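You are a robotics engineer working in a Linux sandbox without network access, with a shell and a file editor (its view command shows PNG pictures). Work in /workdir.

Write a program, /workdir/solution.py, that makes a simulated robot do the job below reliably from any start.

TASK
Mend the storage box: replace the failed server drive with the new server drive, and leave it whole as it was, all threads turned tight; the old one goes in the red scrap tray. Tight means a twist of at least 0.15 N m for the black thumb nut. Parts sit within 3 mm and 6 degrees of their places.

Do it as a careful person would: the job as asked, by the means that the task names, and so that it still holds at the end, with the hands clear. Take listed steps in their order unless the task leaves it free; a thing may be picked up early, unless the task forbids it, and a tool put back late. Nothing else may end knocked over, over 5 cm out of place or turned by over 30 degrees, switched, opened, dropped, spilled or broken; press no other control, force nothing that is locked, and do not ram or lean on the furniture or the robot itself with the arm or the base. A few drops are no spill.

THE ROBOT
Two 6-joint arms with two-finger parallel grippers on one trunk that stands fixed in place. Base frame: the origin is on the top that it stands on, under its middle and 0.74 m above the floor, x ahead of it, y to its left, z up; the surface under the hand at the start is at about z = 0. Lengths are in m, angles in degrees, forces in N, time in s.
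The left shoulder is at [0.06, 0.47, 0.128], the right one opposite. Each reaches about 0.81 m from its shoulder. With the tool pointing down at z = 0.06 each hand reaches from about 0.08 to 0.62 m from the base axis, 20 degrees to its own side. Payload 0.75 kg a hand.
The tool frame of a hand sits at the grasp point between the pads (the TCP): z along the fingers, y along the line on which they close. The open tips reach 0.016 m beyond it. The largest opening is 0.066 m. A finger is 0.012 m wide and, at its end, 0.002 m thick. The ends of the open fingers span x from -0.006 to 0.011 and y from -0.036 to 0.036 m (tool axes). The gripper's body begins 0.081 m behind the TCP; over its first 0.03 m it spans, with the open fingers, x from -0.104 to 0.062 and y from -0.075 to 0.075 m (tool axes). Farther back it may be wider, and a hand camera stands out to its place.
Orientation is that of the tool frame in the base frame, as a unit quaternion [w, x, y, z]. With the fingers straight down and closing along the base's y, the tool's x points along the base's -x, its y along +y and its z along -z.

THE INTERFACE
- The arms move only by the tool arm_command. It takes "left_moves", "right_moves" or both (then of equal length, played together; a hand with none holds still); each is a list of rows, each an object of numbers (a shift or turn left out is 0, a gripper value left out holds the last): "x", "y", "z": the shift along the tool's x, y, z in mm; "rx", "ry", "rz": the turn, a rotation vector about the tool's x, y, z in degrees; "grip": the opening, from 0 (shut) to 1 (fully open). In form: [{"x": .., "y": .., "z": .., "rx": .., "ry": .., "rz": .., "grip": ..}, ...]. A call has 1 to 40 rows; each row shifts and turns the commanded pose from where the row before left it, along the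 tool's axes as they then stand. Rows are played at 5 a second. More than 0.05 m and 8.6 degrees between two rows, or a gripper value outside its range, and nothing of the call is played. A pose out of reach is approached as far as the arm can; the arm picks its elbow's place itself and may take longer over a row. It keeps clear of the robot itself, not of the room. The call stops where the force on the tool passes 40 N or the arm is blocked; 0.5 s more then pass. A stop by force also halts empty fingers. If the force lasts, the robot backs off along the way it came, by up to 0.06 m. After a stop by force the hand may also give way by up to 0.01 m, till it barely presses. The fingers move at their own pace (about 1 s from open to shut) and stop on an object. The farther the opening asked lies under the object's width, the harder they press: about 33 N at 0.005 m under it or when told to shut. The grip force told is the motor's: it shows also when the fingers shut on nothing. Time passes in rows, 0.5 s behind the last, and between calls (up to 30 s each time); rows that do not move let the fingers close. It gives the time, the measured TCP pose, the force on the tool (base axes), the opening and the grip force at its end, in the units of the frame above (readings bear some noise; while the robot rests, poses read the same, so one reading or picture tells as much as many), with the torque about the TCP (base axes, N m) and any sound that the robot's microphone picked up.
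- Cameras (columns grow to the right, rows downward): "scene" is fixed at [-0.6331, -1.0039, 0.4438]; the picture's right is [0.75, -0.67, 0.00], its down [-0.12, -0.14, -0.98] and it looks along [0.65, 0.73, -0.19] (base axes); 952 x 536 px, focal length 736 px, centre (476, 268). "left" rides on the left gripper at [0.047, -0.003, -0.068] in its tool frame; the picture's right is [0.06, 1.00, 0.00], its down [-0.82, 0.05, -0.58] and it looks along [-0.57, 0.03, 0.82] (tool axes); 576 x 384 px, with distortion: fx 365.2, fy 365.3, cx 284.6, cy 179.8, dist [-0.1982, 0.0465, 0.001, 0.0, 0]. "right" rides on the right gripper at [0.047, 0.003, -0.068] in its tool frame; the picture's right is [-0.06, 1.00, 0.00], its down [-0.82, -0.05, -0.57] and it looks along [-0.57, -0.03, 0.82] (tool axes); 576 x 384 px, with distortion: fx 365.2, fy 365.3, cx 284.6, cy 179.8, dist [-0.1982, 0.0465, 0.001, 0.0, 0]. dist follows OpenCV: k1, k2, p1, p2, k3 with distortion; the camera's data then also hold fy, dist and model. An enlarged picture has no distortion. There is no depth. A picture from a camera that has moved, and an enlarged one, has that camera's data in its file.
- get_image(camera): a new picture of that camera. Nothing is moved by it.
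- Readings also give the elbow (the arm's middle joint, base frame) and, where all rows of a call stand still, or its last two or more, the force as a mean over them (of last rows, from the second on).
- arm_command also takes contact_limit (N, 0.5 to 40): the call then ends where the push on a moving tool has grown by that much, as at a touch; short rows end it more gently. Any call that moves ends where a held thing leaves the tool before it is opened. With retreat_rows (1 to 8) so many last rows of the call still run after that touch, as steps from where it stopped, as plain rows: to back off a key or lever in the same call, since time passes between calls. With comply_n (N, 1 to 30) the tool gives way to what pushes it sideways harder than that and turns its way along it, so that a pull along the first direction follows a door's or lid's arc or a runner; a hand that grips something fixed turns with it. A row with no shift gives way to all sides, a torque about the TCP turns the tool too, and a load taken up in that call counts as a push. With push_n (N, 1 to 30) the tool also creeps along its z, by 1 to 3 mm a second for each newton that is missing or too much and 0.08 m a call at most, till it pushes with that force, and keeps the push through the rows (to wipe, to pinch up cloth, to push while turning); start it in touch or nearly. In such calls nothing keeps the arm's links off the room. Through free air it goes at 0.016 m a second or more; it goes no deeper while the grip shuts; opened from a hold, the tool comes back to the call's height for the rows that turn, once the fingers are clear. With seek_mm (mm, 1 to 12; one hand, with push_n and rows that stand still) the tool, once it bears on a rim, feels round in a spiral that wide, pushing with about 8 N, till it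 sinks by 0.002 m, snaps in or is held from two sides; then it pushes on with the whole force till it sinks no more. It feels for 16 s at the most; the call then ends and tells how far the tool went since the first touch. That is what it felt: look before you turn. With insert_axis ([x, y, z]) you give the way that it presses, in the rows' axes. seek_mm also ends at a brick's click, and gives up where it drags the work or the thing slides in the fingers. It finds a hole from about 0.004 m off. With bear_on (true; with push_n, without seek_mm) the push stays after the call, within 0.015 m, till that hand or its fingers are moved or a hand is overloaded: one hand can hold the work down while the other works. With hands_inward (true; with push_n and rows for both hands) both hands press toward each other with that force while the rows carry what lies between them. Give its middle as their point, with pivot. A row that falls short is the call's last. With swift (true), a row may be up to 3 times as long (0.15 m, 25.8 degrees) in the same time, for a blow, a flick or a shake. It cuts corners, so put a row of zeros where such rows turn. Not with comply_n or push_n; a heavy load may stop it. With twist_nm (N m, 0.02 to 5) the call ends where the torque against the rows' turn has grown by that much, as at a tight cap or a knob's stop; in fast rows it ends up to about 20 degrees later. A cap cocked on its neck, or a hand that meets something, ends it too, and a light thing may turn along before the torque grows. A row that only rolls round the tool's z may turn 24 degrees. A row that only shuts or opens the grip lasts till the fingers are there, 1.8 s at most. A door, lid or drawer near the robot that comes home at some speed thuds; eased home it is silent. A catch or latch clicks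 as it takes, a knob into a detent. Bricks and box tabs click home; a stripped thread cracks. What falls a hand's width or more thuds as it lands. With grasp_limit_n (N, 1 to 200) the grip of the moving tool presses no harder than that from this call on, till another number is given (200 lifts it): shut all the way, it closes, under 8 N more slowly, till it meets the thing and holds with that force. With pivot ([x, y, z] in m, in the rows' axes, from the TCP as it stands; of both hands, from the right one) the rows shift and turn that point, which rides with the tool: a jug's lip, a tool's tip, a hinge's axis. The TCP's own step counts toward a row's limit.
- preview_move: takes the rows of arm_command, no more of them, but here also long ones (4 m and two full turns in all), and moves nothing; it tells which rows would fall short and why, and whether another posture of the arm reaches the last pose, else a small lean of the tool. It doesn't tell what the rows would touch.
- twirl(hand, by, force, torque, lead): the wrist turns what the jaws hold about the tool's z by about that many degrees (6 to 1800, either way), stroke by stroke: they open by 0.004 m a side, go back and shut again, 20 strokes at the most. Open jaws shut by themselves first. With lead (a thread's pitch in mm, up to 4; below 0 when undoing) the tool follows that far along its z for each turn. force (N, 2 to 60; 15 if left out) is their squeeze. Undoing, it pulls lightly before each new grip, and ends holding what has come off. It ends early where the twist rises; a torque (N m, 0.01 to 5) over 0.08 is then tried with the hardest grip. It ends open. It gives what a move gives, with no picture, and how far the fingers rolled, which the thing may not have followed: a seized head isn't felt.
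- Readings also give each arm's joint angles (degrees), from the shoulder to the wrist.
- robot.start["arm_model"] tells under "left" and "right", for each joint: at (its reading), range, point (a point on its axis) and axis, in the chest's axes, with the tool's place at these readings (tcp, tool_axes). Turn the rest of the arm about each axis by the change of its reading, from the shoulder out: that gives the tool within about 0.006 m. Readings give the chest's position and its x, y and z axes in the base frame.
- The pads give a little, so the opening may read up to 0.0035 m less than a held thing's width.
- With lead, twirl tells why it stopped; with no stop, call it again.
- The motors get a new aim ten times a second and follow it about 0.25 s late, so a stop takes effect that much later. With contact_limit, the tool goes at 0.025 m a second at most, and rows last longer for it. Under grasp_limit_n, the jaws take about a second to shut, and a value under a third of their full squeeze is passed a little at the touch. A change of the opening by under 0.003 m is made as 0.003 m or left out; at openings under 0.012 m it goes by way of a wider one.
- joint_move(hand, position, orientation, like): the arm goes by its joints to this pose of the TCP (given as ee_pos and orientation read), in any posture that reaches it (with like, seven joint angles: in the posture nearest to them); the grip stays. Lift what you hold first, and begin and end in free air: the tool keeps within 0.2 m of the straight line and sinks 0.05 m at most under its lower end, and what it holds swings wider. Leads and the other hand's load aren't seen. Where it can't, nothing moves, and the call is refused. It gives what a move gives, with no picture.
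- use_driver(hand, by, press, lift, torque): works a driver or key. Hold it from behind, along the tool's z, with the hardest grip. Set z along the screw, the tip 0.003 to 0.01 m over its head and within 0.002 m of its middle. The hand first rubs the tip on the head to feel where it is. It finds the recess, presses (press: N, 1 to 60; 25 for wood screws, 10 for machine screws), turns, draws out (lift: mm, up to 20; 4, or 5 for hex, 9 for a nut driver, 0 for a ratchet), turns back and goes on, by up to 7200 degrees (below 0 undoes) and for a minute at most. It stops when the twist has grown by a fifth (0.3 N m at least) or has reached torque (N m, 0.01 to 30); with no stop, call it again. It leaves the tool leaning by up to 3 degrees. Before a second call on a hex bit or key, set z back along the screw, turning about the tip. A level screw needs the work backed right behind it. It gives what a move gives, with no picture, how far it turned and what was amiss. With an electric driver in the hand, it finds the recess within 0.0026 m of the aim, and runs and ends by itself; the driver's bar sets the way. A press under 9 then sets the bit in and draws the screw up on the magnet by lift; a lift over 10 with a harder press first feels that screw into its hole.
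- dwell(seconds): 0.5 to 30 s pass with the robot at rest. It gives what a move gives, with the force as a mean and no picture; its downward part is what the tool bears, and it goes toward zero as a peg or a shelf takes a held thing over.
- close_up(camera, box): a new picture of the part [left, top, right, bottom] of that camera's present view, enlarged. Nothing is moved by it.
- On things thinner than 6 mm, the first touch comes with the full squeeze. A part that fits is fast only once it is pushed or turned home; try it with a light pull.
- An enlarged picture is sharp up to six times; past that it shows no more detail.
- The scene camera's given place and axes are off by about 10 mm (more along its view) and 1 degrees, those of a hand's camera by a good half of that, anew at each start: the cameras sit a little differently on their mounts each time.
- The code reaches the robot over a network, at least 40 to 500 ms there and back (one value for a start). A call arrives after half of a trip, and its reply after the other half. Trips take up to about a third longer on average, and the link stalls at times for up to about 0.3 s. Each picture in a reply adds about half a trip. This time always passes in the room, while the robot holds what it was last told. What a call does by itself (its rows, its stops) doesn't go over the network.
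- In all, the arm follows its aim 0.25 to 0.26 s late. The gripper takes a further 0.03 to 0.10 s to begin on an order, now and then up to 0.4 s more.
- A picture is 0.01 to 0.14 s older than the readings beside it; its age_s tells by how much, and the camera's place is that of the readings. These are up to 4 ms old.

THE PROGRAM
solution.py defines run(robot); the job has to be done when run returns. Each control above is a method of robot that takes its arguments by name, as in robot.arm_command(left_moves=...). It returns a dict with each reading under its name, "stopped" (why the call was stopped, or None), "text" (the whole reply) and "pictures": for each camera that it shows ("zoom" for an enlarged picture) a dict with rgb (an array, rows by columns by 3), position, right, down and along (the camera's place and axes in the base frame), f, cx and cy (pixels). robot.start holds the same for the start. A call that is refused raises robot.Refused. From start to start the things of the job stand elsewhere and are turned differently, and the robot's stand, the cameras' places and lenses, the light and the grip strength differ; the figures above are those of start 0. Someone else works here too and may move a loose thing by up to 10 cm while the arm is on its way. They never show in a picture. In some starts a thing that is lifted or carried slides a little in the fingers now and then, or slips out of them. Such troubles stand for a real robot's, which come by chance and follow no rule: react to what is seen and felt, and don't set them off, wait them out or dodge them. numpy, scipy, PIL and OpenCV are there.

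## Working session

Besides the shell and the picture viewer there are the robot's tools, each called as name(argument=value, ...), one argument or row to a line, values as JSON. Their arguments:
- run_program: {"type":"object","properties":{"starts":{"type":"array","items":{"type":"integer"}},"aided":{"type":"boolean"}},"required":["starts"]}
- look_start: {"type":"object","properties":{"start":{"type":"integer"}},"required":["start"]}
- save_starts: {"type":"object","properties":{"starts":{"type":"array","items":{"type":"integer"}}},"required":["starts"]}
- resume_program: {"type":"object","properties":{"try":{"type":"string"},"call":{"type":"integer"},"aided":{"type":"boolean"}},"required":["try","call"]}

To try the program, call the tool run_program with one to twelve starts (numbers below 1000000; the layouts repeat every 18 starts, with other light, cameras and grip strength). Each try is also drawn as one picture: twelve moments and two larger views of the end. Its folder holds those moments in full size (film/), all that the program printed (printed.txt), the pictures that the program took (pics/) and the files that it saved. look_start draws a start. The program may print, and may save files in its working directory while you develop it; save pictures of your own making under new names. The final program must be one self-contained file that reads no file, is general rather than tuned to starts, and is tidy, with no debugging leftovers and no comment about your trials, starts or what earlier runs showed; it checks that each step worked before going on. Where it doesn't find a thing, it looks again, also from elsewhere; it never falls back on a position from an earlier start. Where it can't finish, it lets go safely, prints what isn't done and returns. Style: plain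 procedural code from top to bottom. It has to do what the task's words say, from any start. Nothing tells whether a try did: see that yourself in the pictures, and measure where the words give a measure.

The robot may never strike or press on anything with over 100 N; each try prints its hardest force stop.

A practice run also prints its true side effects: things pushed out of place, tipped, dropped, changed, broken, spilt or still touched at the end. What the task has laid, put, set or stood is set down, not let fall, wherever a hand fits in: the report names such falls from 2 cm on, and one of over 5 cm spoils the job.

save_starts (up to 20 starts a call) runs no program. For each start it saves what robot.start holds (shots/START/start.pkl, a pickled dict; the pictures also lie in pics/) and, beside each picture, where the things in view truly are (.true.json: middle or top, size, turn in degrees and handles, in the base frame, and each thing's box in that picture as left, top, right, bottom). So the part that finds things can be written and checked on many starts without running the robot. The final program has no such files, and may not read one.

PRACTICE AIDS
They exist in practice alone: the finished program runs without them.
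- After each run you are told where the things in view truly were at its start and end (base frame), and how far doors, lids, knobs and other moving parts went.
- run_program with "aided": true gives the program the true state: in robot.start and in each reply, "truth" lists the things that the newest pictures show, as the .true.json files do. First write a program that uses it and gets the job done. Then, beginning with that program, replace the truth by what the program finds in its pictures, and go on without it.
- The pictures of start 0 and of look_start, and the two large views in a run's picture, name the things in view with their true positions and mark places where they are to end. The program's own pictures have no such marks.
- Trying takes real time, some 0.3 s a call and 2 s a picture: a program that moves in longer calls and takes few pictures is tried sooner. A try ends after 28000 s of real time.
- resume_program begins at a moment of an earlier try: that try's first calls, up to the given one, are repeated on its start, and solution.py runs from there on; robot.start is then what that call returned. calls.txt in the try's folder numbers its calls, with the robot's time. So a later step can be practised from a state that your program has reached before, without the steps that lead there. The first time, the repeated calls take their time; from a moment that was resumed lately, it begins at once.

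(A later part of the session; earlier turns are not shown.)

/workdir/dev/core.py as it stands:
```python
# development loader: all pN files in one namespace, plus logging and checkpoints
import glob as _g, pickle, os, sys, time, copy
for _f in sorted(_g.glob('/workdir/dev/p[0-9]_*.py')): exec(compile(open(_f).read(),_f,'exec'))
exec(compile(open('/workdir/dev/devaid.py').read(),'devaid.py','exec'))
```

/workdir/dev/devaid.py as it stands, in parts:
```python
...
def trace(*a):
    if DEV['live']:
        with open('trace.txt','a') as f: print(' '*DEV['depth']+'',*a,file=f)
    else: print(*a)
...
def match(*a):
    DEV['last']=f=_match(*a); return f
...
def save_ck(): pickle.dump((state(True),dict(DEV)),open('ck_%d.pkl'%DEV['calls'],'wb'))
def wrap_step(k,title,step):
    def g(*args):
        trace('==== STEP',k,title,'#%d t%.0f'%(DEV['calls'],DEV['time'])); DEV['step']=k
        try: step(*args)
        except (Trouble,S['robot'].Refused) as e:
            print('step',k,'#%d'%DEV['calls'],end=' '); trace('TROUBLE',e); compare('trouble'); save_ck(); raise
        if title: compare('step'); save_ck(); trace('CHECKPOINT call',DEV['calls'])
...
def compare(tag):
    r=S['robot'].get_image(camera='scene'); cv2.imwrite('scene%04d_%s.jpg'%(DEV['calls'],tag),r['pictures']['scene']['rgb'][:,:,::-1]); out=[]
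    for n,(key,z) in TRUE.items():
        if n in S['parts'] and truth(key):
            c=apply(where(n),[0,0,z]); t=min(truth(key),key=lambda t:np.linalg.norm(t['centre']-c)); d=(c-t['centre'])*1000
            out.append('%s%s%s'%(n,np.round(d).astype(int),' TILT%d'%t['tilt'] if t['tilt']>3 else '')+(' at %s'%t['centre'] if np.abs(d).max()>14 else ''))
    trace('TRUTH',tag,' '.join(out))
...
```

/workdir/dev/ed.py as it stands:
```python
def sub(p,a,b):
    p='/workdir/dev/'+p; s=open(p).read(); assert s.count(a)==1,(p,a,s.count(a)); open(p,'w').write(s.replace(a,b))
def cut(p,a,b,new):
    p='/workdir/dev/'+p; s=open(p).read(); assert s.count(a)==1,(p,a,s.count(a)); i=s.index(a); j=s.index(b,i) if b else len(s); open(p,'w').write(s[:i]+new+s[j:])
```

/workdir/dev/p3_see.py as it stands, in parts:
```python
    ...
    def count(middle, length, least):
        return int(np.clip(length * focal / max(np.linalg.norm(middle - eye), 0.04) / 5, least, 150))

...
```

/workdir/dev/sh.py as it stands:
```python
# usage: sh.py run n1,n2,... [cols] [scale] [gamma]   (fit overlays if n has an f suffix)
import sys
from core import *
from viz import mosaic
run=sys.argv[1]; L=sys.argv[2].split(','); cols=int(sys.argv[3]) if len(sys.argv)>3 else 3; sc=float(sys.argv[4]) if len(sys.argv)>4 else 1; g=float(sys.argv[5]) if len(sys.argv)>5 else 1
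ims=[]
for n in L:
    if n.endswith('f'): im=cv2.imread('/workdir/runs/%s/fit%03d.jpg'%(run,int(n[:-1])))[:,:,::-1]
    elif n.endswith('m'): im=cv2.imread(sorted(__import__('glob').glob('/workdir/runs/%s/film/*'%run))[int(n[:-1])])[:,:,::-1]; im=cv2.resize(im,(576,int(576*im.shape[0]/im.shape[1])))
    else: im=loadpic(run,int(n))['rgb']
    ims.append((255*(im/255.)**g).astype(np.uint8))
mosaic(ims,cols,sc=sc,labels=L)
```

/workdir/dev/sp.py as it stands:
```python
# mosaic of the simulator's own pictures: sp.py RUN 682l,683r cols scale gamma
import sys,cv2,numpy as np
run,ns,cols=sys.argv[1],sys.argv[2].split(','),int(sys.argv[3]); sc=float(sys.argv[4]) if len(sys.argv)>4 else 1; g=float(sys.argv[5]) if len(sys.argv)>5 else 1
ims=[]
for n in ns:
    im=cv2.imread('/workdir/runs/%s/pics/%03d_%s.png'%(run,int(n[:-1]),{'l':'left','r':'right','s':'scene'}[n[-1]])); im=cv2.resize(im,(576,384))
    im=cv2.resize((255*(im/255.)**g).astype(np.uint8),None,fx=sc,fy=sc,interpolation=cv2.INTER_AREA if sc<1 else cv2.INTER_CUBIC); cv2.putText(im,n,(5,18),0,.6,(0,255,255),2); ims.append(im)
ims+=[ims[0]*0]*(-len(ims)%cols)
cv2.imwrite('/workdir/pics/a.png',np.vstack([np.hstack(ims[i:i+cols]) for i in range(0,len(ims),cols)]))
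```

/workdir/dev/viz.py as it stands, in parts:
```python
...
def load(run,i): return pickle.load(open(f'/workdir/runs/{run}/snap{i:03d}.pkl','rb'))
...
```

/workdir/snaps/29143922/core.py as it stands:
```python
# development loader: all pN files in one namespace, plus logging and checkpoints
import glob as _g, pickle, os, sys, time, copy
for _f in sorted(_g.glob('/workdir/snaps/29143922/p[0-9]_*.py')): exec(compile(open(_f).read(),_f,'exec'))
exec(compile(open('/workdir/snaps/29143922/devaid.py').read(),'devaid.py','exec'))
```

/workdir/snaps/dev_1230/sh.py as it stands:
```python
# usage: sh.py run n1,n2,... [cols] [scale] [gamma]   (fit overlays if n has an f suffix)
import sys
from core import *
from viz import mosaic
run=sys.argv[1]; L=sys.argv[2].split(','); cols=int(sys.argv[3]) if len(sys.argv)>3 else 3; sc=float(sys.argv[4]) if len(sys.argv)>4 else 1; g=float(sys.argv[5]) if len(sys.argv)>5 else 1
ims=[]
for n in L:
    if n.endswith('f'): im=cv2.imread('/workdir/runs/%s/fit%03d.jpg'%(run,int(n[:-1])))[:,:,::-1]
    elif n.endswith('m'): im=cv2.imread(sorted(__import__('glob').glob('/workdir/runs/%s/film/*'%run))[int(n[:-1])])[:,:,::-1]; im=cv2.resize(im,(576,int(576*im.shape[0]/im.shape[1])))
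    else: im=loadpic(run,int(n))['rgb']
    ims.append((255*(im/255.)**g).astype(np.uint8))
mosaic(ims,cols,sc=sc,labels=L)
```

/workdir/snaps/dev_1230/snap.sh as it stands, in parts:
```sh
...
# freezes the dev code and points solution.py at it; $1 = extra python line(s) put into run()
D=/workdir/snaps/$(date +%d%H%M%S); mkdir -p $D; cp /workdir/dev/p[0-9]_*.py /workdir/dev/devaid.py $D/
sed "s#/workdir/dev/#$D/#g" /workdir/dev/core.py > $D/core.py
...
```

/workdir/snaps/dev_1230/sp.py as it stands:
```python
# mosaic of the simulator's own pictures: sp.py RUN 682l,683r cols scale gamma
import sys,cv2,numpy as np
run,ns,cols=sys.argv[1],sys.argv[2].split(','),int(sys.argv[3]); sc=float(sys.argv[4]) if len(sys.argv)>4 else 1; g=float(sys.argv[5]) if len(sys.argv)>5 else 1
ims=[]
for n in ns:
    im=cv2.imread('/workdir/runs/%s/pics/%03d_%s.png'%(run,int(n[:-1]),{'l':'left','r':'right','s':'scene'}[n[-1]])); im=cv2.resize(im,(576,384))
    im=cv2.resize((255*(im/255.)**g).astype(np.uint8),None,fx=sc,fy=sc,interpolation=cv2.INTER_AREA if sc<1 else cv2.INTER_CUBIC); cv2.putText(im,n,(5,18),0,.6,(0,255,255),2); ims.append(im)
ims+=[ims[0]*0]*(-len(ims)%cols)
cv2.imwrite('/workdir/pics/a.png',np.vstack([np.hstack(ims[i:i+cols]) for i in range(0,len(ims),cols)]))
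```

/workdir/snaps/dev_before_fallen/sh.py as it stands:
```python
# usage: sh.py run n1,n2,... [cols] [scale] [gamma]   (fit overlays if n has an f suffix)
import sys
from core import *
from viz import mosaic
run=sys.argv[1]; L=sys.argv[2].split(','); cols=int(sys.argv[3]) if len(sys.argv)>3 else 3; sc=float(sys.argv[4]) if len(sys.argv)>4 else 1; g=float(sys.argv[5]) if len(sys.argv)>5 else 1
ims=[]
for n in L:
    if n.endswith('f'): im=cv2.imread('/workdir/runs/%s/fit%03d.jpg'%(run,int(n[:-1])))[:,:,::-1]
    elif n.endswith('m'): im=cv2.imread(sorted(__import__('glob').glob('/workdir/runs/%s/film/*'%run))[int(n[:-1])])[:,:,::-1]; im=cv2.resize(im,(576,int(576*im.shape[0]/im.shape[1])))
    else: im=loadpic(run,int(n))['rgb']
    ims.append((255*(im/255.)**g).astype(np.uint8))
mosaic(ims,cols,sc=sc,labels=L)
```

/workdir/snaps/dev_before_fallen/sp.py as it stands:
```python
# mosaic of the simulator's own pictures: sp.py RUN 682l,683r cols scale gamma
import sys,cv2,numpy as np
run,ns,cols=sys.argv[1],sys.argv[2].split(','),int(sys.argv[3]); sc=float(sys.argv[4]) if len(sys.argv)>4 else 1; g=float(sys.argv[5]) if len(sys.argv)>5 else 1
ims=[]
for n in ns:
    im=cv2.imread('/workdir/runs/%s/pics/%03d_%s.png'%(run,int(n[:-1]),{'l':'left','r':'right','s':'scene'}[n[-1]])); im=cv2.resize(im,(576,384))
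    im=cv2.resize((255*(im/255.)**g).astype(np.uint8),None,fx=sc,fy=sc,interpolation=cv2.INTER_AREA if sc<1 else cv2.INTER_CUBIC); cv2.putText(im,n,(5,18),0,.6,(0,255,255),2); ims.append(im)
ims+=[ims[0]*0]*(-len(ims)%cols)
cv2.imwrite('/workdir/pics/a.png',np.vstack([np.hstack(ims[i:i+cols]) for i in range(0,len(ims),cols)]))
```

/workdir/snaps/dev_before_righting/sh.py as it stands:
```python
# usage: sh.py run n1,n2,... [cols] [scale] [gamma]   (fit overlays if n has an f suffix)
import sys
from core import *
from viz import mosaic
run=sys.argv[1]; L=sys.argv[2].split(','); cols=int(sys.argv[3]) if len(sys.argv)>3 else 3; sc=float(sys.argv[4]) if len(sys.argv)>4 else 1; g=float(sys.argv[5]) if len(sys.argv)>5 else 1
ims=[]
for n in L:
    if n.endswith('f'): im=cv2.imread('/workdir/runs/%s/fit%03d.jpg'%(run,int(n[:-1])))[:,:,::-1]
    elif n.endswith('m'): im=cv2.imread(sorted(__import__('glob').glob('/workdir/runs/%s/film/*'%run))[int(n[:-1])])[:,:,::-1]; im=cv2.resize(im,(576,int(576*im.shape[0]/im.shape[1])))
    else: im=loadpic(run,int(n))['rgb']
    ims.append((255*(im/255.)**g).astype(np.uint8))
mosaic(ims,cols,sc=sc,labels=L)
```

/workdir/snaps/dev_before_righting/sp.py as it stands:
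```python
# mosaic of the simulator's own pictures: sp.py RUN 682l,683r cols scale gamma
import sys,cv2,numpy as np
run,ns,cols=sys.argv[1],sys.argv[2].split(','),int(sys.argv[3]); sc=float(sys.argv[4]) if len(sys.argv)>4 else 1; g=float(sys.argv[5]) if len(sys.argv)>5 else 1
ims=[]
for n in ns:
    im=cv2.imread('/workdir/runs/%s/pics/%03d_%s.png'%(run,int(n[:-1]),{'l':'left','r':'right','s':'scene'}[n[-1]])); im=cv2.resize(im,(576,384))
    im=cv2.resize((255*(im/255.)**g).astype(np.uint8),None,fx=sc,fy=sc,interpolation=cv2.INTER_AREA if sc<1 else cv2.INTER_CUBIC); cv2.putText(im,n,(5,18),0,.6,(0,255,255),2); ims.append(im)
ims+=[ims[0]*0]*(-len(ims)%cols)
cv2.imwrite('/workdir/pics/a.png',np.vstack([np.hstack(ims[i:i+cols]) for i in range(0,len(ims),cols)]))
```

View /workdir/pics/a.png

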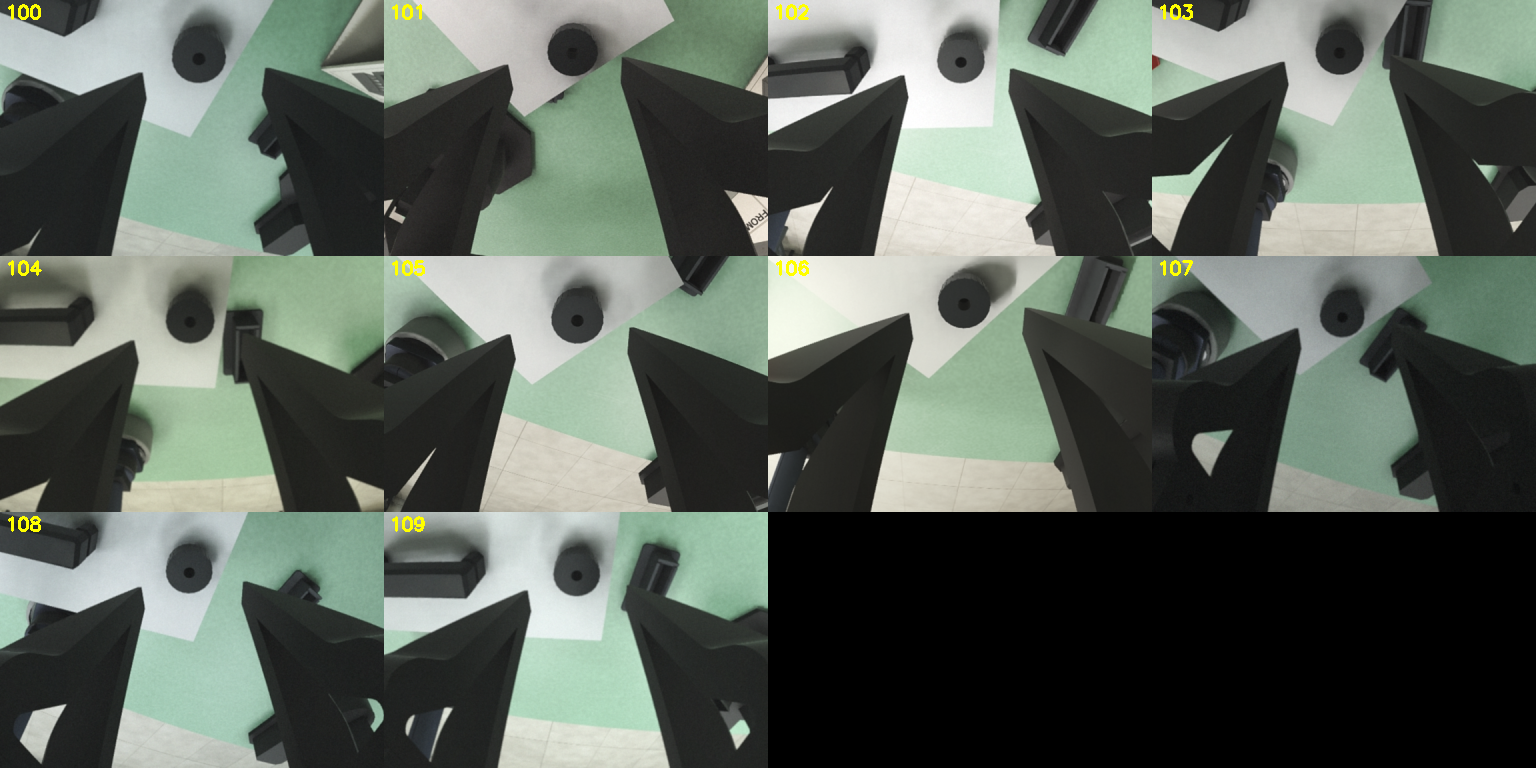

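```bash
cd /workdir/runs/058_start106; python3 - <<'E'
import glob,json,numpy as np
fs=sorted(glob.glob('pics/*.json'),key=lambda f:int(f.split('/')[-1].split('_')[0]))
print(json.load(open(fs[5])).keys())
out=[]
for f in fs:
    j=json.load(open(f)); out.append('%s(%d,%d,%d)'%(f[5:].replace('_left.json','l').replace('_right.json','r').replace('_scene.json','s'),*np.round(np.array(j['position'])*100)))
print(' '.join(out[60:190]))
E
tail -3 calls.txt; ls film
```

```text
dict_keys(['position', 'right', 'down', 'along', 'f', 'cx', 'cy', 'fy', 'dist', 'model', 'age_s'])
236r(23,-14,24) 242r(23,-14,24) 247r(23,-14,24) 261r(23,-14,24) 274r(23,-14,24) 286r(20,-74,13) 291r(20,-74,13) 295r(39,-33,34) 298r(25,-15,29) 300r(25,-15,26) 302r(25,-15,24) 305r(25,-15,34) 309r(37,-41,21) 314r(37,-41,17) 317r(37,-41,22) 321r(37,-28,28) 323r(9,-10,28) 326r(25,-15,26) 329r(25,-15,24) 336r(25,-15,22) 339r(25,-15,26) 344r(47,-76,12) 349r(47,-76,13) 354r(13,-23,28) 356r(25,-14,25) 359r(25,-15,23) 362r(25,-15,20) 365r(25,-15,26) 369r(14,-78,12) 374r(14,-78,13) 379r(13,-23,27) 382l(37,6,27) 384l(15,21,22) 388r(13,-23,27) 391r(21,-8,21) 394r(21,-8,18) 397r(21,-9,16) 402r(21,-8,26) 406r(21,5,19) 408r(21,5,18) 415r(21,5,20) 419r(28,-47,20) 421r(16,-34,22) 424r(16,-34,19) 427r(16,-34,17) 430r(16,-35,20) 437r(23,-10,29) 438l(32,14,25) 442r(23,-10,25) 443l(32,14,25) 448r(23,-10,22) 449l(31,14,25) 459r(23,-10,22) 460l(31,14,25) 466r(5,-80,25) 470r(14,-78,14) 473r(14,-78,11) 476r(14,-78,9) 479r(14,-78,12) 484r(25,-15,26) 485l(14,12,19) 488r(25,-15,25) 489l(14,12,18) 495r(25,-15,24) 496l(13,12,18) 500r(25,-15,25) 501l(13,12,18) 508r(42,-72,25) 510r(49,-87,22) 513l(30,49,39) 515l(23,49,39) 517l(23,43,39) 519l(30,42,39) 522l(39,17,39) 524l(33,21,39) 526l(37,26,39) 528l(43,22,39) 530l(20,7,39) 532l(18,14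,39) 534l(12,12,39) 536l(14,6,39) 539r(30,-43,38) 541r(22,-43,39) 543r(23,-50,39) 546r(29,-50,39) 548r(43,-23,39) 550r(37,-27,38) 552r(33,-21,39) 554r(39,-18,39) 556r(14,-6,38) 558r(12,-12,39) 560r(18,-14,39) 562r(20,-8,39) 565r(37,-80,37) 568r(39,-49,24) 570r(16,-66,24) 572r(21,-93,24) 574r(41,-72,25) 576r(45,-88,22) 579l(30,49,39) 581l(23,49,39) 583l(23,43,39) 585l(30,43,39) 587l(39,17,39) 590l(33,21,39) 592l(37,26,39) 594l(43,22,39) 596l(20,8,39) 598l(18,14,39) 600l(12,12,39) 602l(14,6,39) 605r(29,-43,38) 607r(23,-43,39) 609r(23,-49,39) 611r(29,-49,39) 613r(43,-23,39) 615r(37,-27,39) 618r(33,-21,39) 620r(39,-18,39) 622r(14,-6,39) 624r(11,-12,39) 626r(18,-15,39) 628r(20,-8,39) 631r(49,-73,37) 633r(30,-52,24) 635r(25,-81,33) 637r(17,-66,25) 640r(44,-80,25) 642r(37,-65,22) 645r(38,-76,14)
912 1913.7 s get_image
913 1915.0 s arm_command
914 1922.7 s arm_command
00_0s.png
01_65s.png
02_115s.png
03_219s.png
04_305s.png
05_468s.png
06_653s.png
07_951s.png
08_1118s.png
09_1380s.png
10_1618s.png
11_1923s.png
```

```bash
cd /workdir; python3 dev/sp.py 058_start106 344r,349r,495r,496l,500r,501l,508r,510r,565r,574r,631r,635r,640r,642r,645r 4 0.66 0.8; sed -n 498,512p runs/058_start106/calls.txt | tr '\n' ';'
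```

```text
498 1068.5 s get_image;499 1073.0 s arm_command;500 1073.1 s get_image;501 1077.6 s arm_command;502 1077.7 s get_image;503 1081.4 s arm_command;504 1081.5 s get_image;505 1086.1 s arm_command;506 1086.2 s get_image;507 1090.6 s arm_command;508 1090.7 s get_image;509 1095.2 s arm_command;510 1095.3 s get_image;511 1103.4 s arm_command;512 1111.6 s arm_command;
```

View /workdir/pics/a.png

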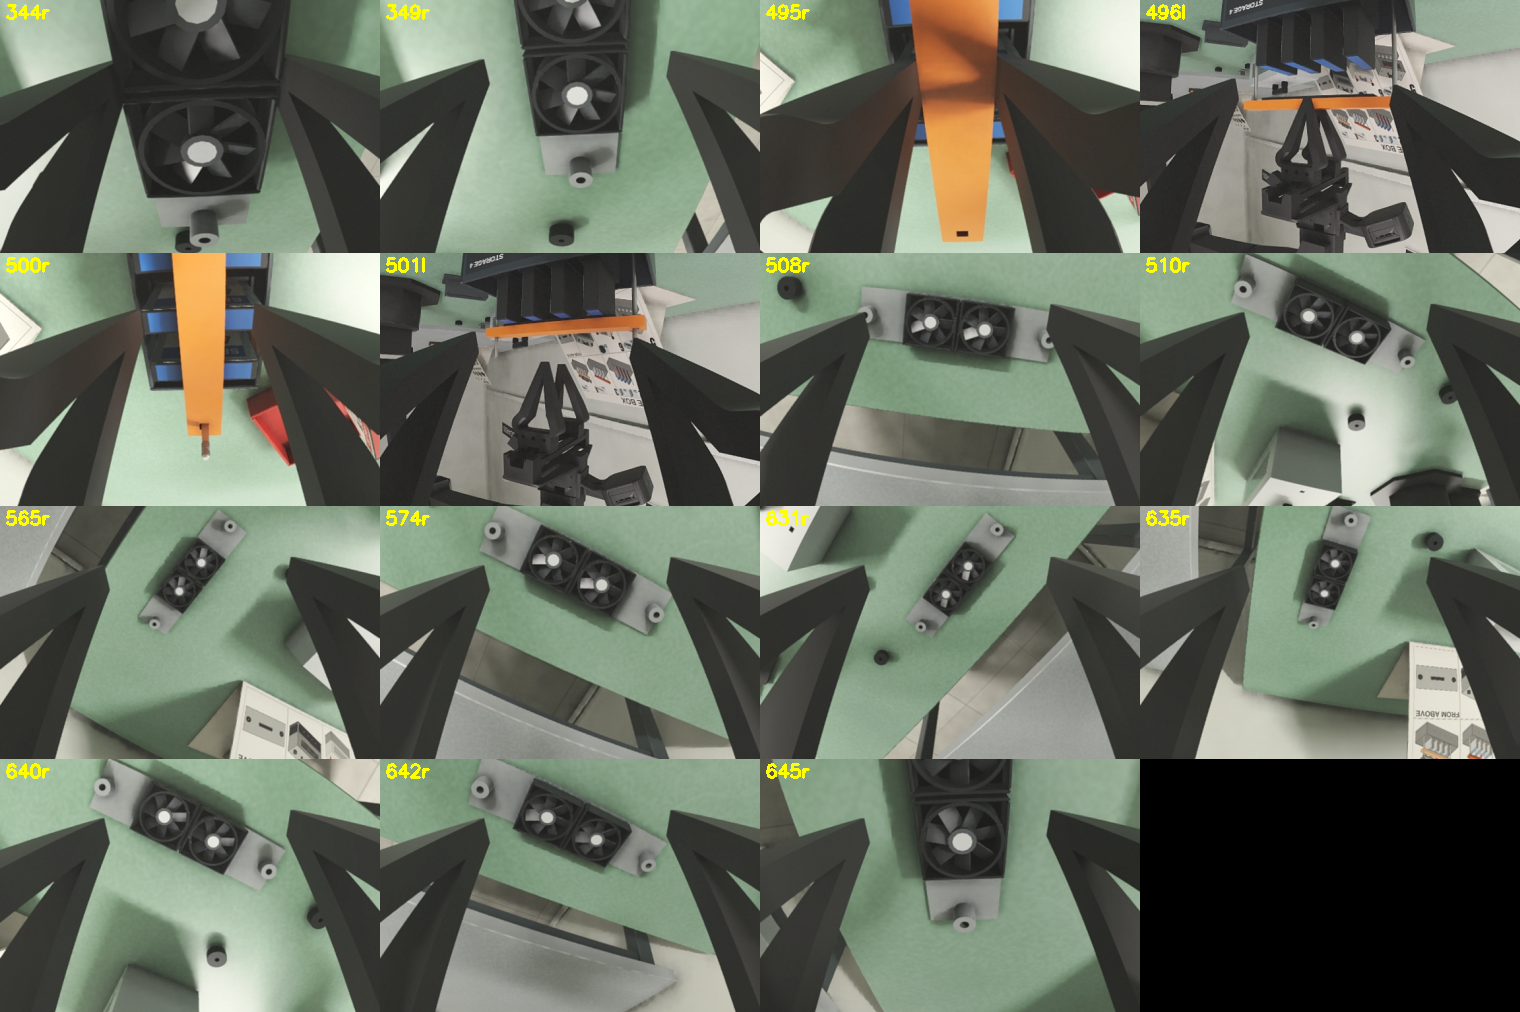

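```bash
cd /workdir; python3 - <<'E'
import glob,json,numpy as np
fs=sorted(glob.glob('runs/058_start106/pics/*.json'),key=lambda f:int(f.split('/')[-1].split('_')[0]))
out=[]
for f in fs:
    j=json.load(open(f)); out.append('%s(%d,%d,%d)'%(f.split('/')[-1].replace('_left.json','l').replace('_right.json','r').replace('_scene.json','s'),*np.round(np.array(j['position'])*100)))
print(' '.join(out[3:62]))
E
cat > /tmp/e.py <<'E'
from ed import *
sub('devaid.py',"trace('TROUBLE',e); compare('trouble'); save_ck(); raise","trace('TROUBLE',e,[f.name for f in traceback.extract_tb(e.__traceback__)][1:]); compare('trouble'); save_ck(); raise")
E
cd dev; PYTHONPATH=/workdir/dev python3 /tmp/e.py; cd ..; dev/snap.sh; grep -h " bridge 0\.\| bridge 1\." runs/05[34]_*/trace.txt | awk '{for(i=1;i<=NF;i++) if($i=="bridge") print int($(i+1)*20)/20}' | sort -n | uniq -c | tr '\n' ';'
```

```text
007l(21,46,39) 010l(21,46,39) 012r(21,-46,39) 014r(21,-46,39) 017l(30,49,39) 019l(23,49,39) 022l(23,43,39) 024l(29,43,39) 027l(39,17,39) 029l(34,21,39) 032l(37,27,39) 034l(43,23,39) 037l(20,8,39) 039l(18,14,39) 042l(12,12,39) 044l(14,6,39) 049r(29,-43,39) 051r(22,-43,39) 054r(23,-49,39) 056r(29,-50,39) 059r(43,-22,38) 061r(37,-27,38) 064r(33,-21,39) 066r(39,-17,39) 069r(14,-6,39) 071r(12,-12,39) 074r(18,-14,39) 076r(20,-8,39) 081r(23,-49,20) 085l(22,13,34) 087l(8,5,34) 089l(37,6,30) 093r(40,-33,34) 096r(12,-15,41) 098r(33,-9,45) 101r(39,-33,34) 104r(33,2,28) 108r(33,1,26) 115r(33,1,24) 119r(33,1,24) 124r(33,1,24) 130r(33,1,24) 138r(33,1,24) 145r(33,1,24) 156r(33,1,24) 168r(33,1,24) 180r(33,1,24) 191r(28,-64,12) 196r(28,-64,13) 202r(29,-66,25) 205r(40,-33,34) 209r(23,-14,29) 211r(23,-14,26) 213r(23,-14,24) 216r(23,-14,24) 223r(23,-14,24) 229r(23,-14,24) 236r(23,-14,24) 242r(23,-14,24)
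/workdir/snaps/29153151
      1 0.05;      1 0.1;      1 0.15;      1 0.25;      2 0.6;      4 0.65;      9 0.7;     28 0.75;     90 0.8;    267 0.85;    122 0.9;     27 0.95;
```

run_program(
  starts=[106,105,109],
  aided=true,
)

```text
start 106: the program ran to its end; ended at 1853 s after 905 calls; force stops 0; side effects: none; picture: runs/059_start106/film.png
truly, at the start (base frame, m): storage box chassis middle [0.276, -0.109, 0.079], turned -123.0 degrees; storage box hood middle [0.276, -0.109, 0.125], turned -123.0 degrees; new server drive middle [0.208, -0.345, 0.054], turned -90.0 degrees; black thumb nut middle [0.325, -0.033, 0.158], turned -123.0 degrees; black thumb nut middle [0.227, -0.185, 0.158], turned -123.0 degrees; scrap tray top [0.243, 0.145, 0.004], turned -90.0 degrees; leaflet middle [0.589, -0.359, 0.133], turned -84.0 degrees
truly, at the end (base frame, m): storage box chassis middle [0.277, -0.11, 0.079], turned -123.0 degrees; storage box hood middle [0.276, -0.11, 0.125], turned -123.0 degrees; black thumb nut middle [0.327, -0.035, 0.158], turned -96.0 degrees; black thumb nut middle [0.228, -0.185, 0.159], turned 101.0 degrees; failed server drive middle [0.208, 0.124, 0.054], turned 0.0 degrees; scrap tray top [0.243, 0.145, 0.004], turned -90.0 degrees; leaflet middle [0.589, -0.359, 0.133], turned -84.0 degrees; red scrap tray middle [0.243, 0.145, 0.018], turned -90.0 degrees
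step 12 #507 Trouble: the bridge can't be found
[p152 ok t0/0 e4] step 12 #571 Trouble: the bridge can't be found
[p182 ok t0/0 e4] The box is mended.

start 105: the program ran to its end; ended at 1902 s after 841 calls; force stops 0; side effects: none; picture: runs/059_start105/film.png
truly, at the start (base frame, m): storage box chassis middle [0.224, -0.052, 0.079], turned -116.0 degrees; storage box hood middle [0.224, -0.052, 0.125], turned -116.0 degrees; new server drive middle [0.258, -0.245, 0.054], turned -90.0 degrees; black thumb nut middle [0.263, 0.029, 0.158], turned -116.0 degrees; black thumb nut middle [0.185, -0.133, 0.158], turned -116.0 degrees; scrap tray top [0.293, 0.245, 0.004], turned -90.0 degrees; red scrap tray middle [0.293, 0.245, 0.018], turned -90.0 degrees; leaflet middle [0.538, -0.4, 0.133], turned -104.0 degrees
truly, at the end (base frame, m): storage box chassis middle [0.223, -0.052, 0.079], turned -115.0 degrees; storage box hood middle [0.222, -0.052, 0.125], turned -115.0 degrees; black thumb nut middle [0.261, 0.03, 0.158], turned 101.0 degrees; black thumb nut middle [0.185, -0.133, 0.159], turned -171.0 degrees; failed server drive middle [0.292, 0.244, 0.054], turned -90.0 degrees; scrap tray top [0.293, 0.245, 0.004], turned -90.0 degrees; leaflet middle [0.538, -0.4, 0.133], turned -104.0 degrees; red scrap tray middle [0.293, 0.245, 0.018], turned -90.0 degrees
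step 14 #585 Trouble: the left nut sits askew in the fingers
The box is mended.

start 109: the program ran to its end; ended at 1578 s after 834 calls; force stops 0; side effects: none; picture: runs/059_start109/film.png
truly, at the start (base frame, m): storage box chassis middle [0.199, -0.046, 0.079], turned -81.0 degrees; storage box hood middle [0.199, -0.046, 0.125], turned -81.0 degrees; new server drive middle [0.158, -0.245, 0.054], turned -90.0 degrees; black thumb nut middle [0.185, 0.043, 0.158], turned -81.0 degrees; black thumb nut middle [0.212, -0.135, 0.158], turned -81.0 degrees; scrap tray top [0.193, 0.245, 0.004], turned -90.0 degrees; leaflet middle [0.51, -0.297, 0.133], turned -104.0 degrees; red scrap tray middle [0.193, 0.245, 0.018], turned -90.0 degrees
truly, at the end (base frame, m): storage box chassis middle [0.198, -0.047, 0.079], turned -81.0 degrees; storage box hood middle [0.198, -0.047, 0.125], turned -82.0 degrees; black thumb nut middle [0.185, 0.042, 0.158], turned -45.0 degrees; black thumb nut middle [0.212, -0.136, 0.158], turned -170.0 degrees; failed server drive middle [0.193, 0.244, 0.054], turned -90.0 degrees; scrap tray top [0.193, 0.245, 0.004], turned -90.0 degrees; leaflet middle [0.51, -0.297, 0.133], turned -104.0 degrees; red scrap tray middle [0.193, 0.245, 0.018], turned -90.0 degrees
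step 14 #566 Trouble: the left nut sits askew in the fingers
step 14 #594 Trouble: the left nut sits askew in the fingers
The box is mended.
```

```bash
cd /workdir/runs; n=$(grep -n "STEP 12" 059_start106/trace.txt | head -1| cut -d: -f1); sed -n "$n,+40p" 059_start106/trace.txt | grep -v "= line\|= travel" | cut -c1-150; echo; grep -B14 "TROUBLE" 059_start105/trace.txt | cut -c1-150; echo; grep -B12 "TROUBLE" 059_start109/trace.txt | cut -c1-150; grep -h "TRUTH trouble" 059_start10[59]/trace.txt | cut -c1-300
```

```text
 ==== STEP 12 putting on the fan bridge #448 t926
 > fetch bridge . #448
  = choose_grasp bridge (429 -759 0 y-0 t0) -> right (0 0 20 y-0 t0) (276 -107 130 y-123 t0)  #448
  > locate bridge right #448
   pic 126 r bridge 0.68 n235 e0.46 [ 1.   0.7  0.9 -0.1 -0.1 -0. ] REJECTED
   pic 127 r bridge 0.69 n200 e0.56 [1.3 1.  0.5 0.  0.1 0.2] REJECTED
   > identify bridge . 0 #456
    pic 127 r bridge 0.00 n0 e0.12 [ 0. -0.  0.  0.  0.  0.] REJECTED
    pic 127 r bridge 0.00 n0 e0.13 [-0.  0. -0. -0.  0.  0.] REJECTED
    pic 127 r bridge 0.16 n10 e0.17 [-0.7 -2.4 -0.4 -0.  -0.  -0.4] REJECTED
   > survey #457
   > identify bridge . 0 #507
    pic 129 l bridge 0.39 n33 e0.38 [-4.4  1.6  0.8 -0.   0.  -0.4] REJECTED
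    pic 134 l bridge 0.32 n35 e0.26 [-10.2   7.8   0.8   0.1   0.2   5.4] REJECTED
    pic 138 l bridge 0.32 n38 e0.25 [-0.  -3.6  1.  -0.1  0.   0.4] REJECTED
    pic 142 r bridge 0.49 n70 e0.37 [ 1.3  7.9 -0.3  0.2 -0.1 13.3] REJECTED
    pic 146 r bridge 0.37 n72 e0.18 [ 2.1 12.  -1.   0.3  0.  15.5] REJECTED
    pic 145 r bridge 0.24 n23 e0.24 [-1.2 24.  -1.   0.3 -0.   9.6] REJECTED
    pic 148 r bridge 0.44 n21 e0.41 [ 0.8 -3.6  0.2 -0.  -0.   3. ] REJECTED
    pic 147 r bridge 0.44 n28 e0.46 [ 11.5 -33.3   1.   -0.3  -0.2  14.2] REJECTED
    pic 127 r bridge 0.21 n4 e0.36 [-1.7 -4.9 -1.5 -0.   0.1  1.1] REJECTED
    pic 141 r bridge 0.25 n7 e0.29 [ -4.2 -36.7   2.1  -0.6   0.    8. ] REJECTED
    pic 149 bridge no edges
    pic 136 l bridge 0.24 n29 e0.14 [  0.9 -11.4   0.   -0.1   0.   10.7] REJECTED
    pic 150 r bridge 0.26 n24 e0.19 [ -9.9 -22.9   3.3  -0.3   0.4  -1.6] REJECTED
    pic 139 l bridge 0.19 n19 e0.14 [ -1.3 -10.7   0.1  -0.1  -0.   10.1] REJECTED
    pic 135 l bridge 0.16 n6 e0.15 [ 0.2 -1.9  0.  -0.  -0.  -0.7] REJECTED
    pic 143 r bridge 0.42 n9 e0.49 [-2.1  4.7  2.6  0.1  0.2  1.2] REJECTED
    pic 128 l bridge 0.16 n8 e0.19 [ 2.7 -3.  -0.  -0.  -0.  -1.6] REJECTED
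    pic 131 l bridge 0.18 n8 e0.17 [-3.4 -3.1  0.5 -0.1  0.1  0.7] REJECTED
    pic 132 l bridge 0.10 n2 e0.13 [ 0.1  0.1  0.1 -0.   0.   0.6] REJECTED
    pic 148 r bridge 0.36 n38 e0.38 [-5.  16.1 -5.4  0.5  0.1  1. ] REJECTED
    pic 134 l bridge 0.27 n23 e0.34 [10.1  6.6 -6.8  0.4 -0.3 -1.5] REJECTED
    pic 138 l bridge 0.49 n35 e0.48 [-5.3  9.1 -3.4  0.2  0.   2.3] REJECTED
    pic 141 r bridge 0.20 n19 e0.18 [-5.  -4.9  0.6 -0.1  0.1 -0.5] REJECTED

   pic 156 l chassis 0.93 n76 e0.92 [-0.3  0.3 -0.1  0.   0.  -0.1] 
  = check_hold left nut . -> None off seat [   0.2   -1.1   33.7   -2.2    0.6 -158.8] #571
  = line left (267 27 180 y-95 t0) -> None [ 5.   1.  -4.4] F[-1.3  1.6 -1.2] w22.2 #572
  = settle left . -> 0.5369 [ 0.1  0.2 -0.4  0.3  0.   0.1] #576
  = line left (267 27 176 y-95 t0) -> None [-0.4 -0.3 -0.3] F[ 0.3 -2.3  0.4] w21.3 #577
  nut down [  -0.4   -0.4    3.4   -1.1   -0.6 -158.8] [1.1, -4.1, 1.8]
   pull 2 [ 0.6 -0.9  3.3] [-0.2, 0.4, -1.3]
   pull 2 [ 1.2 -1.7  8.9] [1.0, -1.8, 0.2]
  = comes_off left -> True F[ 1.  -1.8  0.2] w21.1 #581
  = line left (268 26 194 y-35 t0) -> None [ 0.4 -0.1  0.3] F[ 1.  -2.7  0.6] w21.1 #582
   pic 157 l left nut 0.54 n23 e0.44 [ 2.8  0.1  3.3  0.  -1.   0. ] REJECTED
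   pic 157 l left nut 0.89 n40 e0.85 [6.2 0.1 1.3 0.1 7.1 0.1] 
   pic 157 l chassis 0.93 n81 e0.88 [ 0.3 -0.9 -0.8 -0.1 -0.  -0.1] 
  = check_hold left nut . -> None off seat [  -5.8   -1.8   20.5    7.7    1.  -158.5] #585
 TROUBLE the left nut sits askew in the fingers ['screw_on', 'g', 'start_nut']

     pic 161 l left nut 0.91 n84 e0.88 [-0.2  0.3  0.1  0.  -0.   0. ] 
    = close_on left left nut -> None F[-0.5 -0.5  0.1] w22.2 #561
    = line left (426 179 61 y180 t0) -> None [-0.7  0.4 -0.7] F[-1.   0.4 -2.1] w22.2 #562
     pic 162 l left nut 0.97 n51 e0.96 [ 0.1 -0.6 -0.2  0.  -0.  -0. ] 
     pic 162 l left nut 0.99 n57 e0.98 [ -2.5  -0.7   2.4   0.  -15.3  -0. ] 
    = check_hold left nut . -> None off seat [ -94.2  259.6 -108.    10.7  -12.9   80. ] #563
   = line left (185 44 194 y-104 t0) -> None [-0.2 -1.3 -0.6] F[-0.9 -1.   0.8] w22.2 #565
  = travel left (185 44 194 y-104 t0) -> None [-0.2 -1.3 -0.6] F[-0.9 -1.   0.8] w22.2 #565
   pic 163 l left nut 0.97 n56 e0.95 [-0.1 -0.   0.4  0.  -0.7  0. ] 
   pic 163 l left nut 0.97 n56 e0.94 [-0.1 -0.1  0.5  0.1 -1.1  0.1] 
   pic 163 l chassis 1.00 n46 e1.00 [-1.  -1.3 -0.4 -0.1  0.1 -0. ] 
  = check_hold left nut . -> None off seat [  2.2   0.9  25.9  21.5  -5.3 155.8] #566
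 TROUBLE the left nut sits askew in the fingers ['screw_on', 'g', 'start_nut']
--
     = settle left . -> 0.7566 [-0.5  0.7 -0.8  0.2  0.1  0. ] #588
     pic 169 l left nut 0.89 n85 e0.87 [ 0.1  0.2  0.1  0.  -0.1 -0. ] 
    = close_on left left nut -> None F[ 0.1 -1.5  0.7] w21.8 #590
    = line left (429 179 59 y-180 t0) -> None [0.3 0.3 1.2] F[ 2.  -1.7 -0.4] w21.8 #591
     pic 170 l left nut 0.98 n53 e0.97 [ 0.2 -0.1 -0.3 -0.  -0.1  0. ] 
     pic 170 l left nut 0.98 n52 e0.97 [ 0.3 -0.1 -0.4 -0.  -0.2 -0. ] 
    = check_hold left nut . -> None off seat [ -93.1  264.7 -109.7    0.3   -0.7   80.5] #592
  = travel left (184 43 196 y-104 t0) -> None [-0.1  1.3  8.7] F[-1.3  2.2 -1.2] w21.8 #593
   pic 171 l left nut 0.99 n53 e0.99 [ 0.   0.   0.1  0.  -0.1 -0. ] 
   pic 171 l left nut 0.99 n56 e0.98 [ -2.9  -0.1   2.8   0.1 -16.4   0. ] 
   pic 171 l chassis 0.94 n47 e0.92 [-0.  -0.2 -0.3 -0.1  0.  -0.1] 
  = check_hold left nut . -> None off seat [ -1.7   0.6  38.7  23.2  -5.9 155.1] #594
 TROUBLE the left nut sits askew in the fingers ['screw_on', 'g', 'start_nut']
 TRUTH trouble chassis[ 4 -1  0] hood[ 3 -1 -1] bridge[ 3 -1  0] tray[ 5 -1 -1] old drive[ 7 -1  0] left nut[ 4  1 -2] TILT8 right nut[-4  2  0]
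 TRUTH trouble chassis[0 2 0] hood[ 0  1 -1] tray[-5  0 -1] old drive[-6  0 -1] left nut[-2  0  4] right nut[0 3 0]
 TRUTH trouble chassis[0 2 0] hood[ 0  1 -1] bridge[0 3 0] tray[-5  0 -1] old drive[-6  0 -1] left nut[-2 -1  3] right nut[0 3 0]
```

```bash
cd /workdir/dev; cat > t_hold.py <<'E'
# check_hold: where do count and share disagree?
import sys,glob,re,numpy as np
n=0
for f in sorted(sum([glob.glob('/workdir/runs/%s*/trace.txt'%p) for p in sys.argv[1].split(',')],[])):
    L=open(f).read().splitlines()
    for i,l in enumerate(L):
        m=re.match(r'\s*= check_hold (.*?) \. ->',l)
        if not m: continue
        name=m.group(1); rows=[]; k=i-1
        while re.match(r'\s*pic ',L[k]):
            r=re.match(r'\s*pic (\d+) \w %s ([\d.]+) n(\d+) e[\d.]+ \[(.*)\] ?(\w*)'%name,L[k])
            if r: rows.insert(0,(int(r.group(1)),float(r.group(2)),int(r.group(3)),np.array(r.group(4).split(),float),not r.group(5)))
            k-=1
        ps=[r[0] for r in rows]; 
        rows=[r for r in rows if ps.count(r[0])==2]
        if not rows: continue
        a,b=rows[:len(rows)//2],rows[len(rows)//2:]; n+=1
        c=[sum(r[2]*r[4] for r in h) for h in (a,b)]; s=[np.mean([r[1]*r[4] for r in h]) for h in (a,b)]
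        if 0.96*c[1]>c[0] or 0.96*s[1]>s[0]:
            print(f.split('/')[-2],'p%d'%a[0][0],name,'count',c,'C' if 0.96*c[1]>c[0] else '-','share %.2f %.2f'%tuple(s),'S' if 0.96*s[1]>s[0] else '-',a[0][3],b[0][3])
print(n)
E
python3 t_hold.py 045,053,054,059 | cut -c1-190; python3 sh.py 059_start106 126f,127f 2 1.4 0.8
```

```text
045_start59 p61 right nut count [47, 49] C share 0.89 0.93 S [ 0.9  0.3  0.4 -0.  -0.6 -0. ] [ 0.8  0.3  0.3  0.1 -1.5 -0. ]
045_start59 p142 hood count [108, 124] C share 0.74 0.85 S [-1.8 -0.1  1.1 -0.   2.   0.1] [-6.5 -0.   0.7 -0.2  1.1  0.1]
045_start67 p68 hood count [0, 74] C share 0.00 0.86 S [-0.8 -0.1  1.4 -0.1  1.5 -0.1] [11.2 -3.3 -0.9 -2.7 10.7  0.1]
045_start67 p108 new drive count [199, 259] C share 0.41 0.82 S [ 0.2  0.9 -0.6 -5.5  0.1  0.3] [ 0.2 -0.1 -0.1 -8.3  0.   0.3]
045_start8 p171 right nut count [48, 49] - share 0.89 0.93 S [-0.2  0.  -1.5 -0.   1.3  0. ] [-0.   0.1 -1.1 -0.   5.3 -0. ]
045_start84 p123 bar count [193, 218] C share 0.90 0.96 S [ 0.1 -0.  -0.1 -0.  -0.   0. ] [ 0.1 -0.  -0.1 -0.1 -0.   0. ]
045_start85 p151 left nut count [46, 48] C share 0.94 0.96 - [ 0.3 -0.5 -0.4  0.  -0.3  0. ] [ 0.3 -0.5 -0.4 -0.  -0.5  0. ]
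045_start86 p135 hood count [64, 68] C share 0.85 0.90 S [-1.2  0.1  0.6  0.2  0.7  0.3] [-3.7 -0.   0.4  0.5  0.2  0.1]
053_start54 p98 old drive count [218, 274] C share 0.66 0.85 S [-0.3 -0.9 -5.  -0.4  0.2 -0.1] [  0.1   0.8 -11.3   1.    0.   -0. ]
053_start64 p47 left nut count [46, 52] C share 0.89 0.99 S [-0.5  0.1 -3.5 -0.   0.3 -0. ] [-0.2  0.1 -3.5  0.   2.7 -0. ]
053_start64 p68 hood count [0, 59] C share 0.00 0.80 S [-0.2  0.  -0.4 -0.1  0.4 -0. ] [-11.9  -1.5   2.8  -1.3  -9.4   0.2]
053_start67 p68 hood count [0, 85] C share 0.00 1.00 S [ 1.1  0.  -1.4 -0.1 -2.4 -0. ] [-1.9 -1.8  4.7 -2.5  9.5 -0.3]
053_start67 p121 bar count [205, 223] C share 0.92 0.98 S [-0.2 -0.   0.   0.  -0.2 -0. ] [-0.6  0.  -0.   0.  -0.3 -0.1]
053_start67 p144 hood count [201, 406] C share 0.95 0.84 - [ 0.2 -0.   0.   0.   0.1  0. ] [12.2 -0.  -0.1  0.  -0.2  0.1]
053_start67 p146 hood count [315, 355] C share 0.77 0.96 S [-0.7  0.1  0.6  0.1 -1.5  0. ] [-10.6  -0.1  -1.3  -0.   -3.7  -0. ]
053_start68 p96 old drive count [101, 135] C share 0.77 0.95 S [-0.1  1.2 -2.9 -3.5 -0.2 -0. ] [-0.1  0.4 -6.   1.6 -0.4 -0.1]
053_start68 p131 bridge count [342, 358] C share 0.84 0.88 - [ 0.2  0.1  0.2  0.  -0.2  0.1] [ 0.2  0.1  0.3  0.1 -0.2  0.1]
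053_start8 p143 hood count [90, 99] C share 0.86 0.97 S [ 0.3 -0.5  0.   0.1  0.  -0.1] [12.7  0.2  0.3 -1.2 -0.3 -0. ]
053_start84 p95 old drive count [311, 342] C share 0.94 0.94 - [-0.1  0.3 -3.6 -0.1  0.1 -0.4] [-0.   0.3 -3.6 -0.1  0.2 -0.5]
053_start84 p103 old drive count [232, 244] C share 0.89 0.95 S [-0.2  0.2 -4.8  0.5 -0.1  0.2] [-0.1  0.2 -5.8 -1.2 -0.   0.1]
054_start64 p94 old drive count [154, 223] C share 0.78 0.97 S [ 0.1  1.3 -3.  -2.6 -0.5  0.1] [ 0.1  0.5 -4.9  1.1 -0.3  0.1]
054_start64 p138 hood count [87, 93] C share 1.00 1.00 - [-0.2  0.4 -0.   0.1 -0.1  0.1] [-0.7  0.3 -0.1  0.3 -0.1  0.1]
054_start64 p154 left nut count [43, 44] - share 0.83 0.87 S [ 0.8  0.  -0.2  0.   0.1 -0. ] [1.1 0.  0.4 0.2 6.5 0. ]
054_start90 p67 hood count [92, 103] C share 0.98 0.98 - [ 0.4  0.  -0.   0.1 -0.1 -0.1] [ 1.  -0.  -0.1  0.2 -0.  -0.1]
054_start90 p167 right nut count [40, 43] C share 0.89 0.96 S [ 0.7 -0.1 -0.1 -0.   0.4  0. ] [ 0.8 -0.1  0.4 -0.   4.8 -0. ]
054_start91 p160 left nut count [0, 54] C share 0.00 0.78 S [ 0.3 -0.   0.3 -0.  -0.1 -0. ] [-10.1  -0.5   1.6   0.2 -10.4  -0. ]
054_start92 p68 hood count [0, 75] C share 0.00 0.82 S [-0.2 -0.1  0.2 -0.   0.5  0.1] [ -7.5   0.9  -8.7   0.8 -21.4  -0.1]
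054_start92 p95 old drive count [176, 187] C share 0.88 0.92 S [-0.1  0.2 -0.2  0.5  0.2 -0. ] [-0.1  0.3 -0.3  0.6  0.8 -0. ]
054_start92 p117 bar count [193, 215] C share 0.90 0.91 - [ 0.3  0.  -0.1 -0.   0.2 -0. ] [ 0.9  0.  -0.3 -0.1  0.3 -0. ]
054_start94 p67 hood count [0, 75] C share 0.00 0.81 S [ 2.2  0.5 -2.  -0.1 -2.7  0.2] [12.8  0.6  0.1  0.1 -0.4 -0.1]
054_start94 p115 bar count [217, 232] C share 0.96 0.97 - [ 0.6  0.  -0.3 -0.   0.3  0. ] [ 1.5  0.  -0.4 -0.1  0.4  0. ]
054_start94 p139 hood count [150, 161] C share 0.78 0.85 S [ 3.5 -0.  -1.5 -0.  -1.9 -0.1] [10.8  0.  -0.3 -0.  -0.4 -0. ]
054_start94 p141 hood count [339, 354] C share 0.92 0.99 S [-2.6  0.1  0.3  0.1 -0.8  0.1] [-9.4 -0.  -1.   0.1 -2.2  0.1]
054_start95 p67 hood count [61, 84] C share 0.66 0.92 S [ 2.5 -0.1  1.4  0.2 -1.6 -0.3] [10.  -0.5  0.5  1.1 -0.2 -0. ]
054_start95 p100 new drive count [261, 332] C share 0.47 0.71 S [ 0.   0.  -0.   0.1 -0.   0. ] [ 0.   3.1 -0.   0.1 -0.1 -0. ]
054_start95 p143 hood count [259, 278] C share 0.77 0.90 S [ 2.7 -0.3  1.6  0.3 -2.  -1. ] [11.1 -0.4  0.6  1.3 -0.4 -0.1]
054_start96 p202 hood count [59, 88] C share 0.66 1.00 S [ 2.4  0.   3.3 -0.  -3.7 -0. ] [15.3 -0.1  1.2 -0.  -1.  -0.1]
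054_start97 p96 old drive count [295, 328] C share 0.81 0.93 S [ 0.3 -1.1 -2.2 -3.6  0.4  0.2] [ 0.   0.4 -7.4 -1.3  0.3 -0. ]
059_start105 p157 left nut count [0, 40] C share 0.00 0.89 S [ 2.8  0.1  3.3  0.  -1.   0. ] [6.2 0.1 1.3 0.1 7.1 0.1]
059_start109 p47 left nut count [53, 57] C share 0.96 0.98 - [ 1.4  0.1  0.5 -0.   0.2 -0. ] [ -1.5   0.1   3.1   0.1 -16.9  -0. ]
059_start109 p67 hood count [55, 64] C share 0.70 0.81 S [ 1.8  0.2  1.5  0.2 -1.6 -0.4] [ 8.2  0.9  0.9 -0.2 -0.7  0. ]
059_start109 p68 hood count [57, 78] C share 0.74 1.00 S [-3.8  0.1 -1.6  0.1  1.5  0.2] [-5.5  0.2 -1.3  0.1  1.2  0.3]
059_start109 p145 hood count [221, 227] - share 0.83 0.87 S [ 1.6 -0.4  1.4  0.5 -1.6 -0.2] [ 3.7 -0.6  1.2  0.8 -1.2 -0.1]
059_start109 p162 left nut count [51, 57] C share 0.97 0.99 - [ 0.1 -0.6 -0.2  0.  -0.  -0. ] [ -2.5  -0.7   2.4   0.  -15.3  -0. ]
059_start109 p171 left nut count [53, 56] C share 0.99 0.99 - [ 0.   0.   0.1  0.  -0.1 -0. ] [ -2.9  -0.1   2.8   0.1 -16.4   0. ]
1024
```

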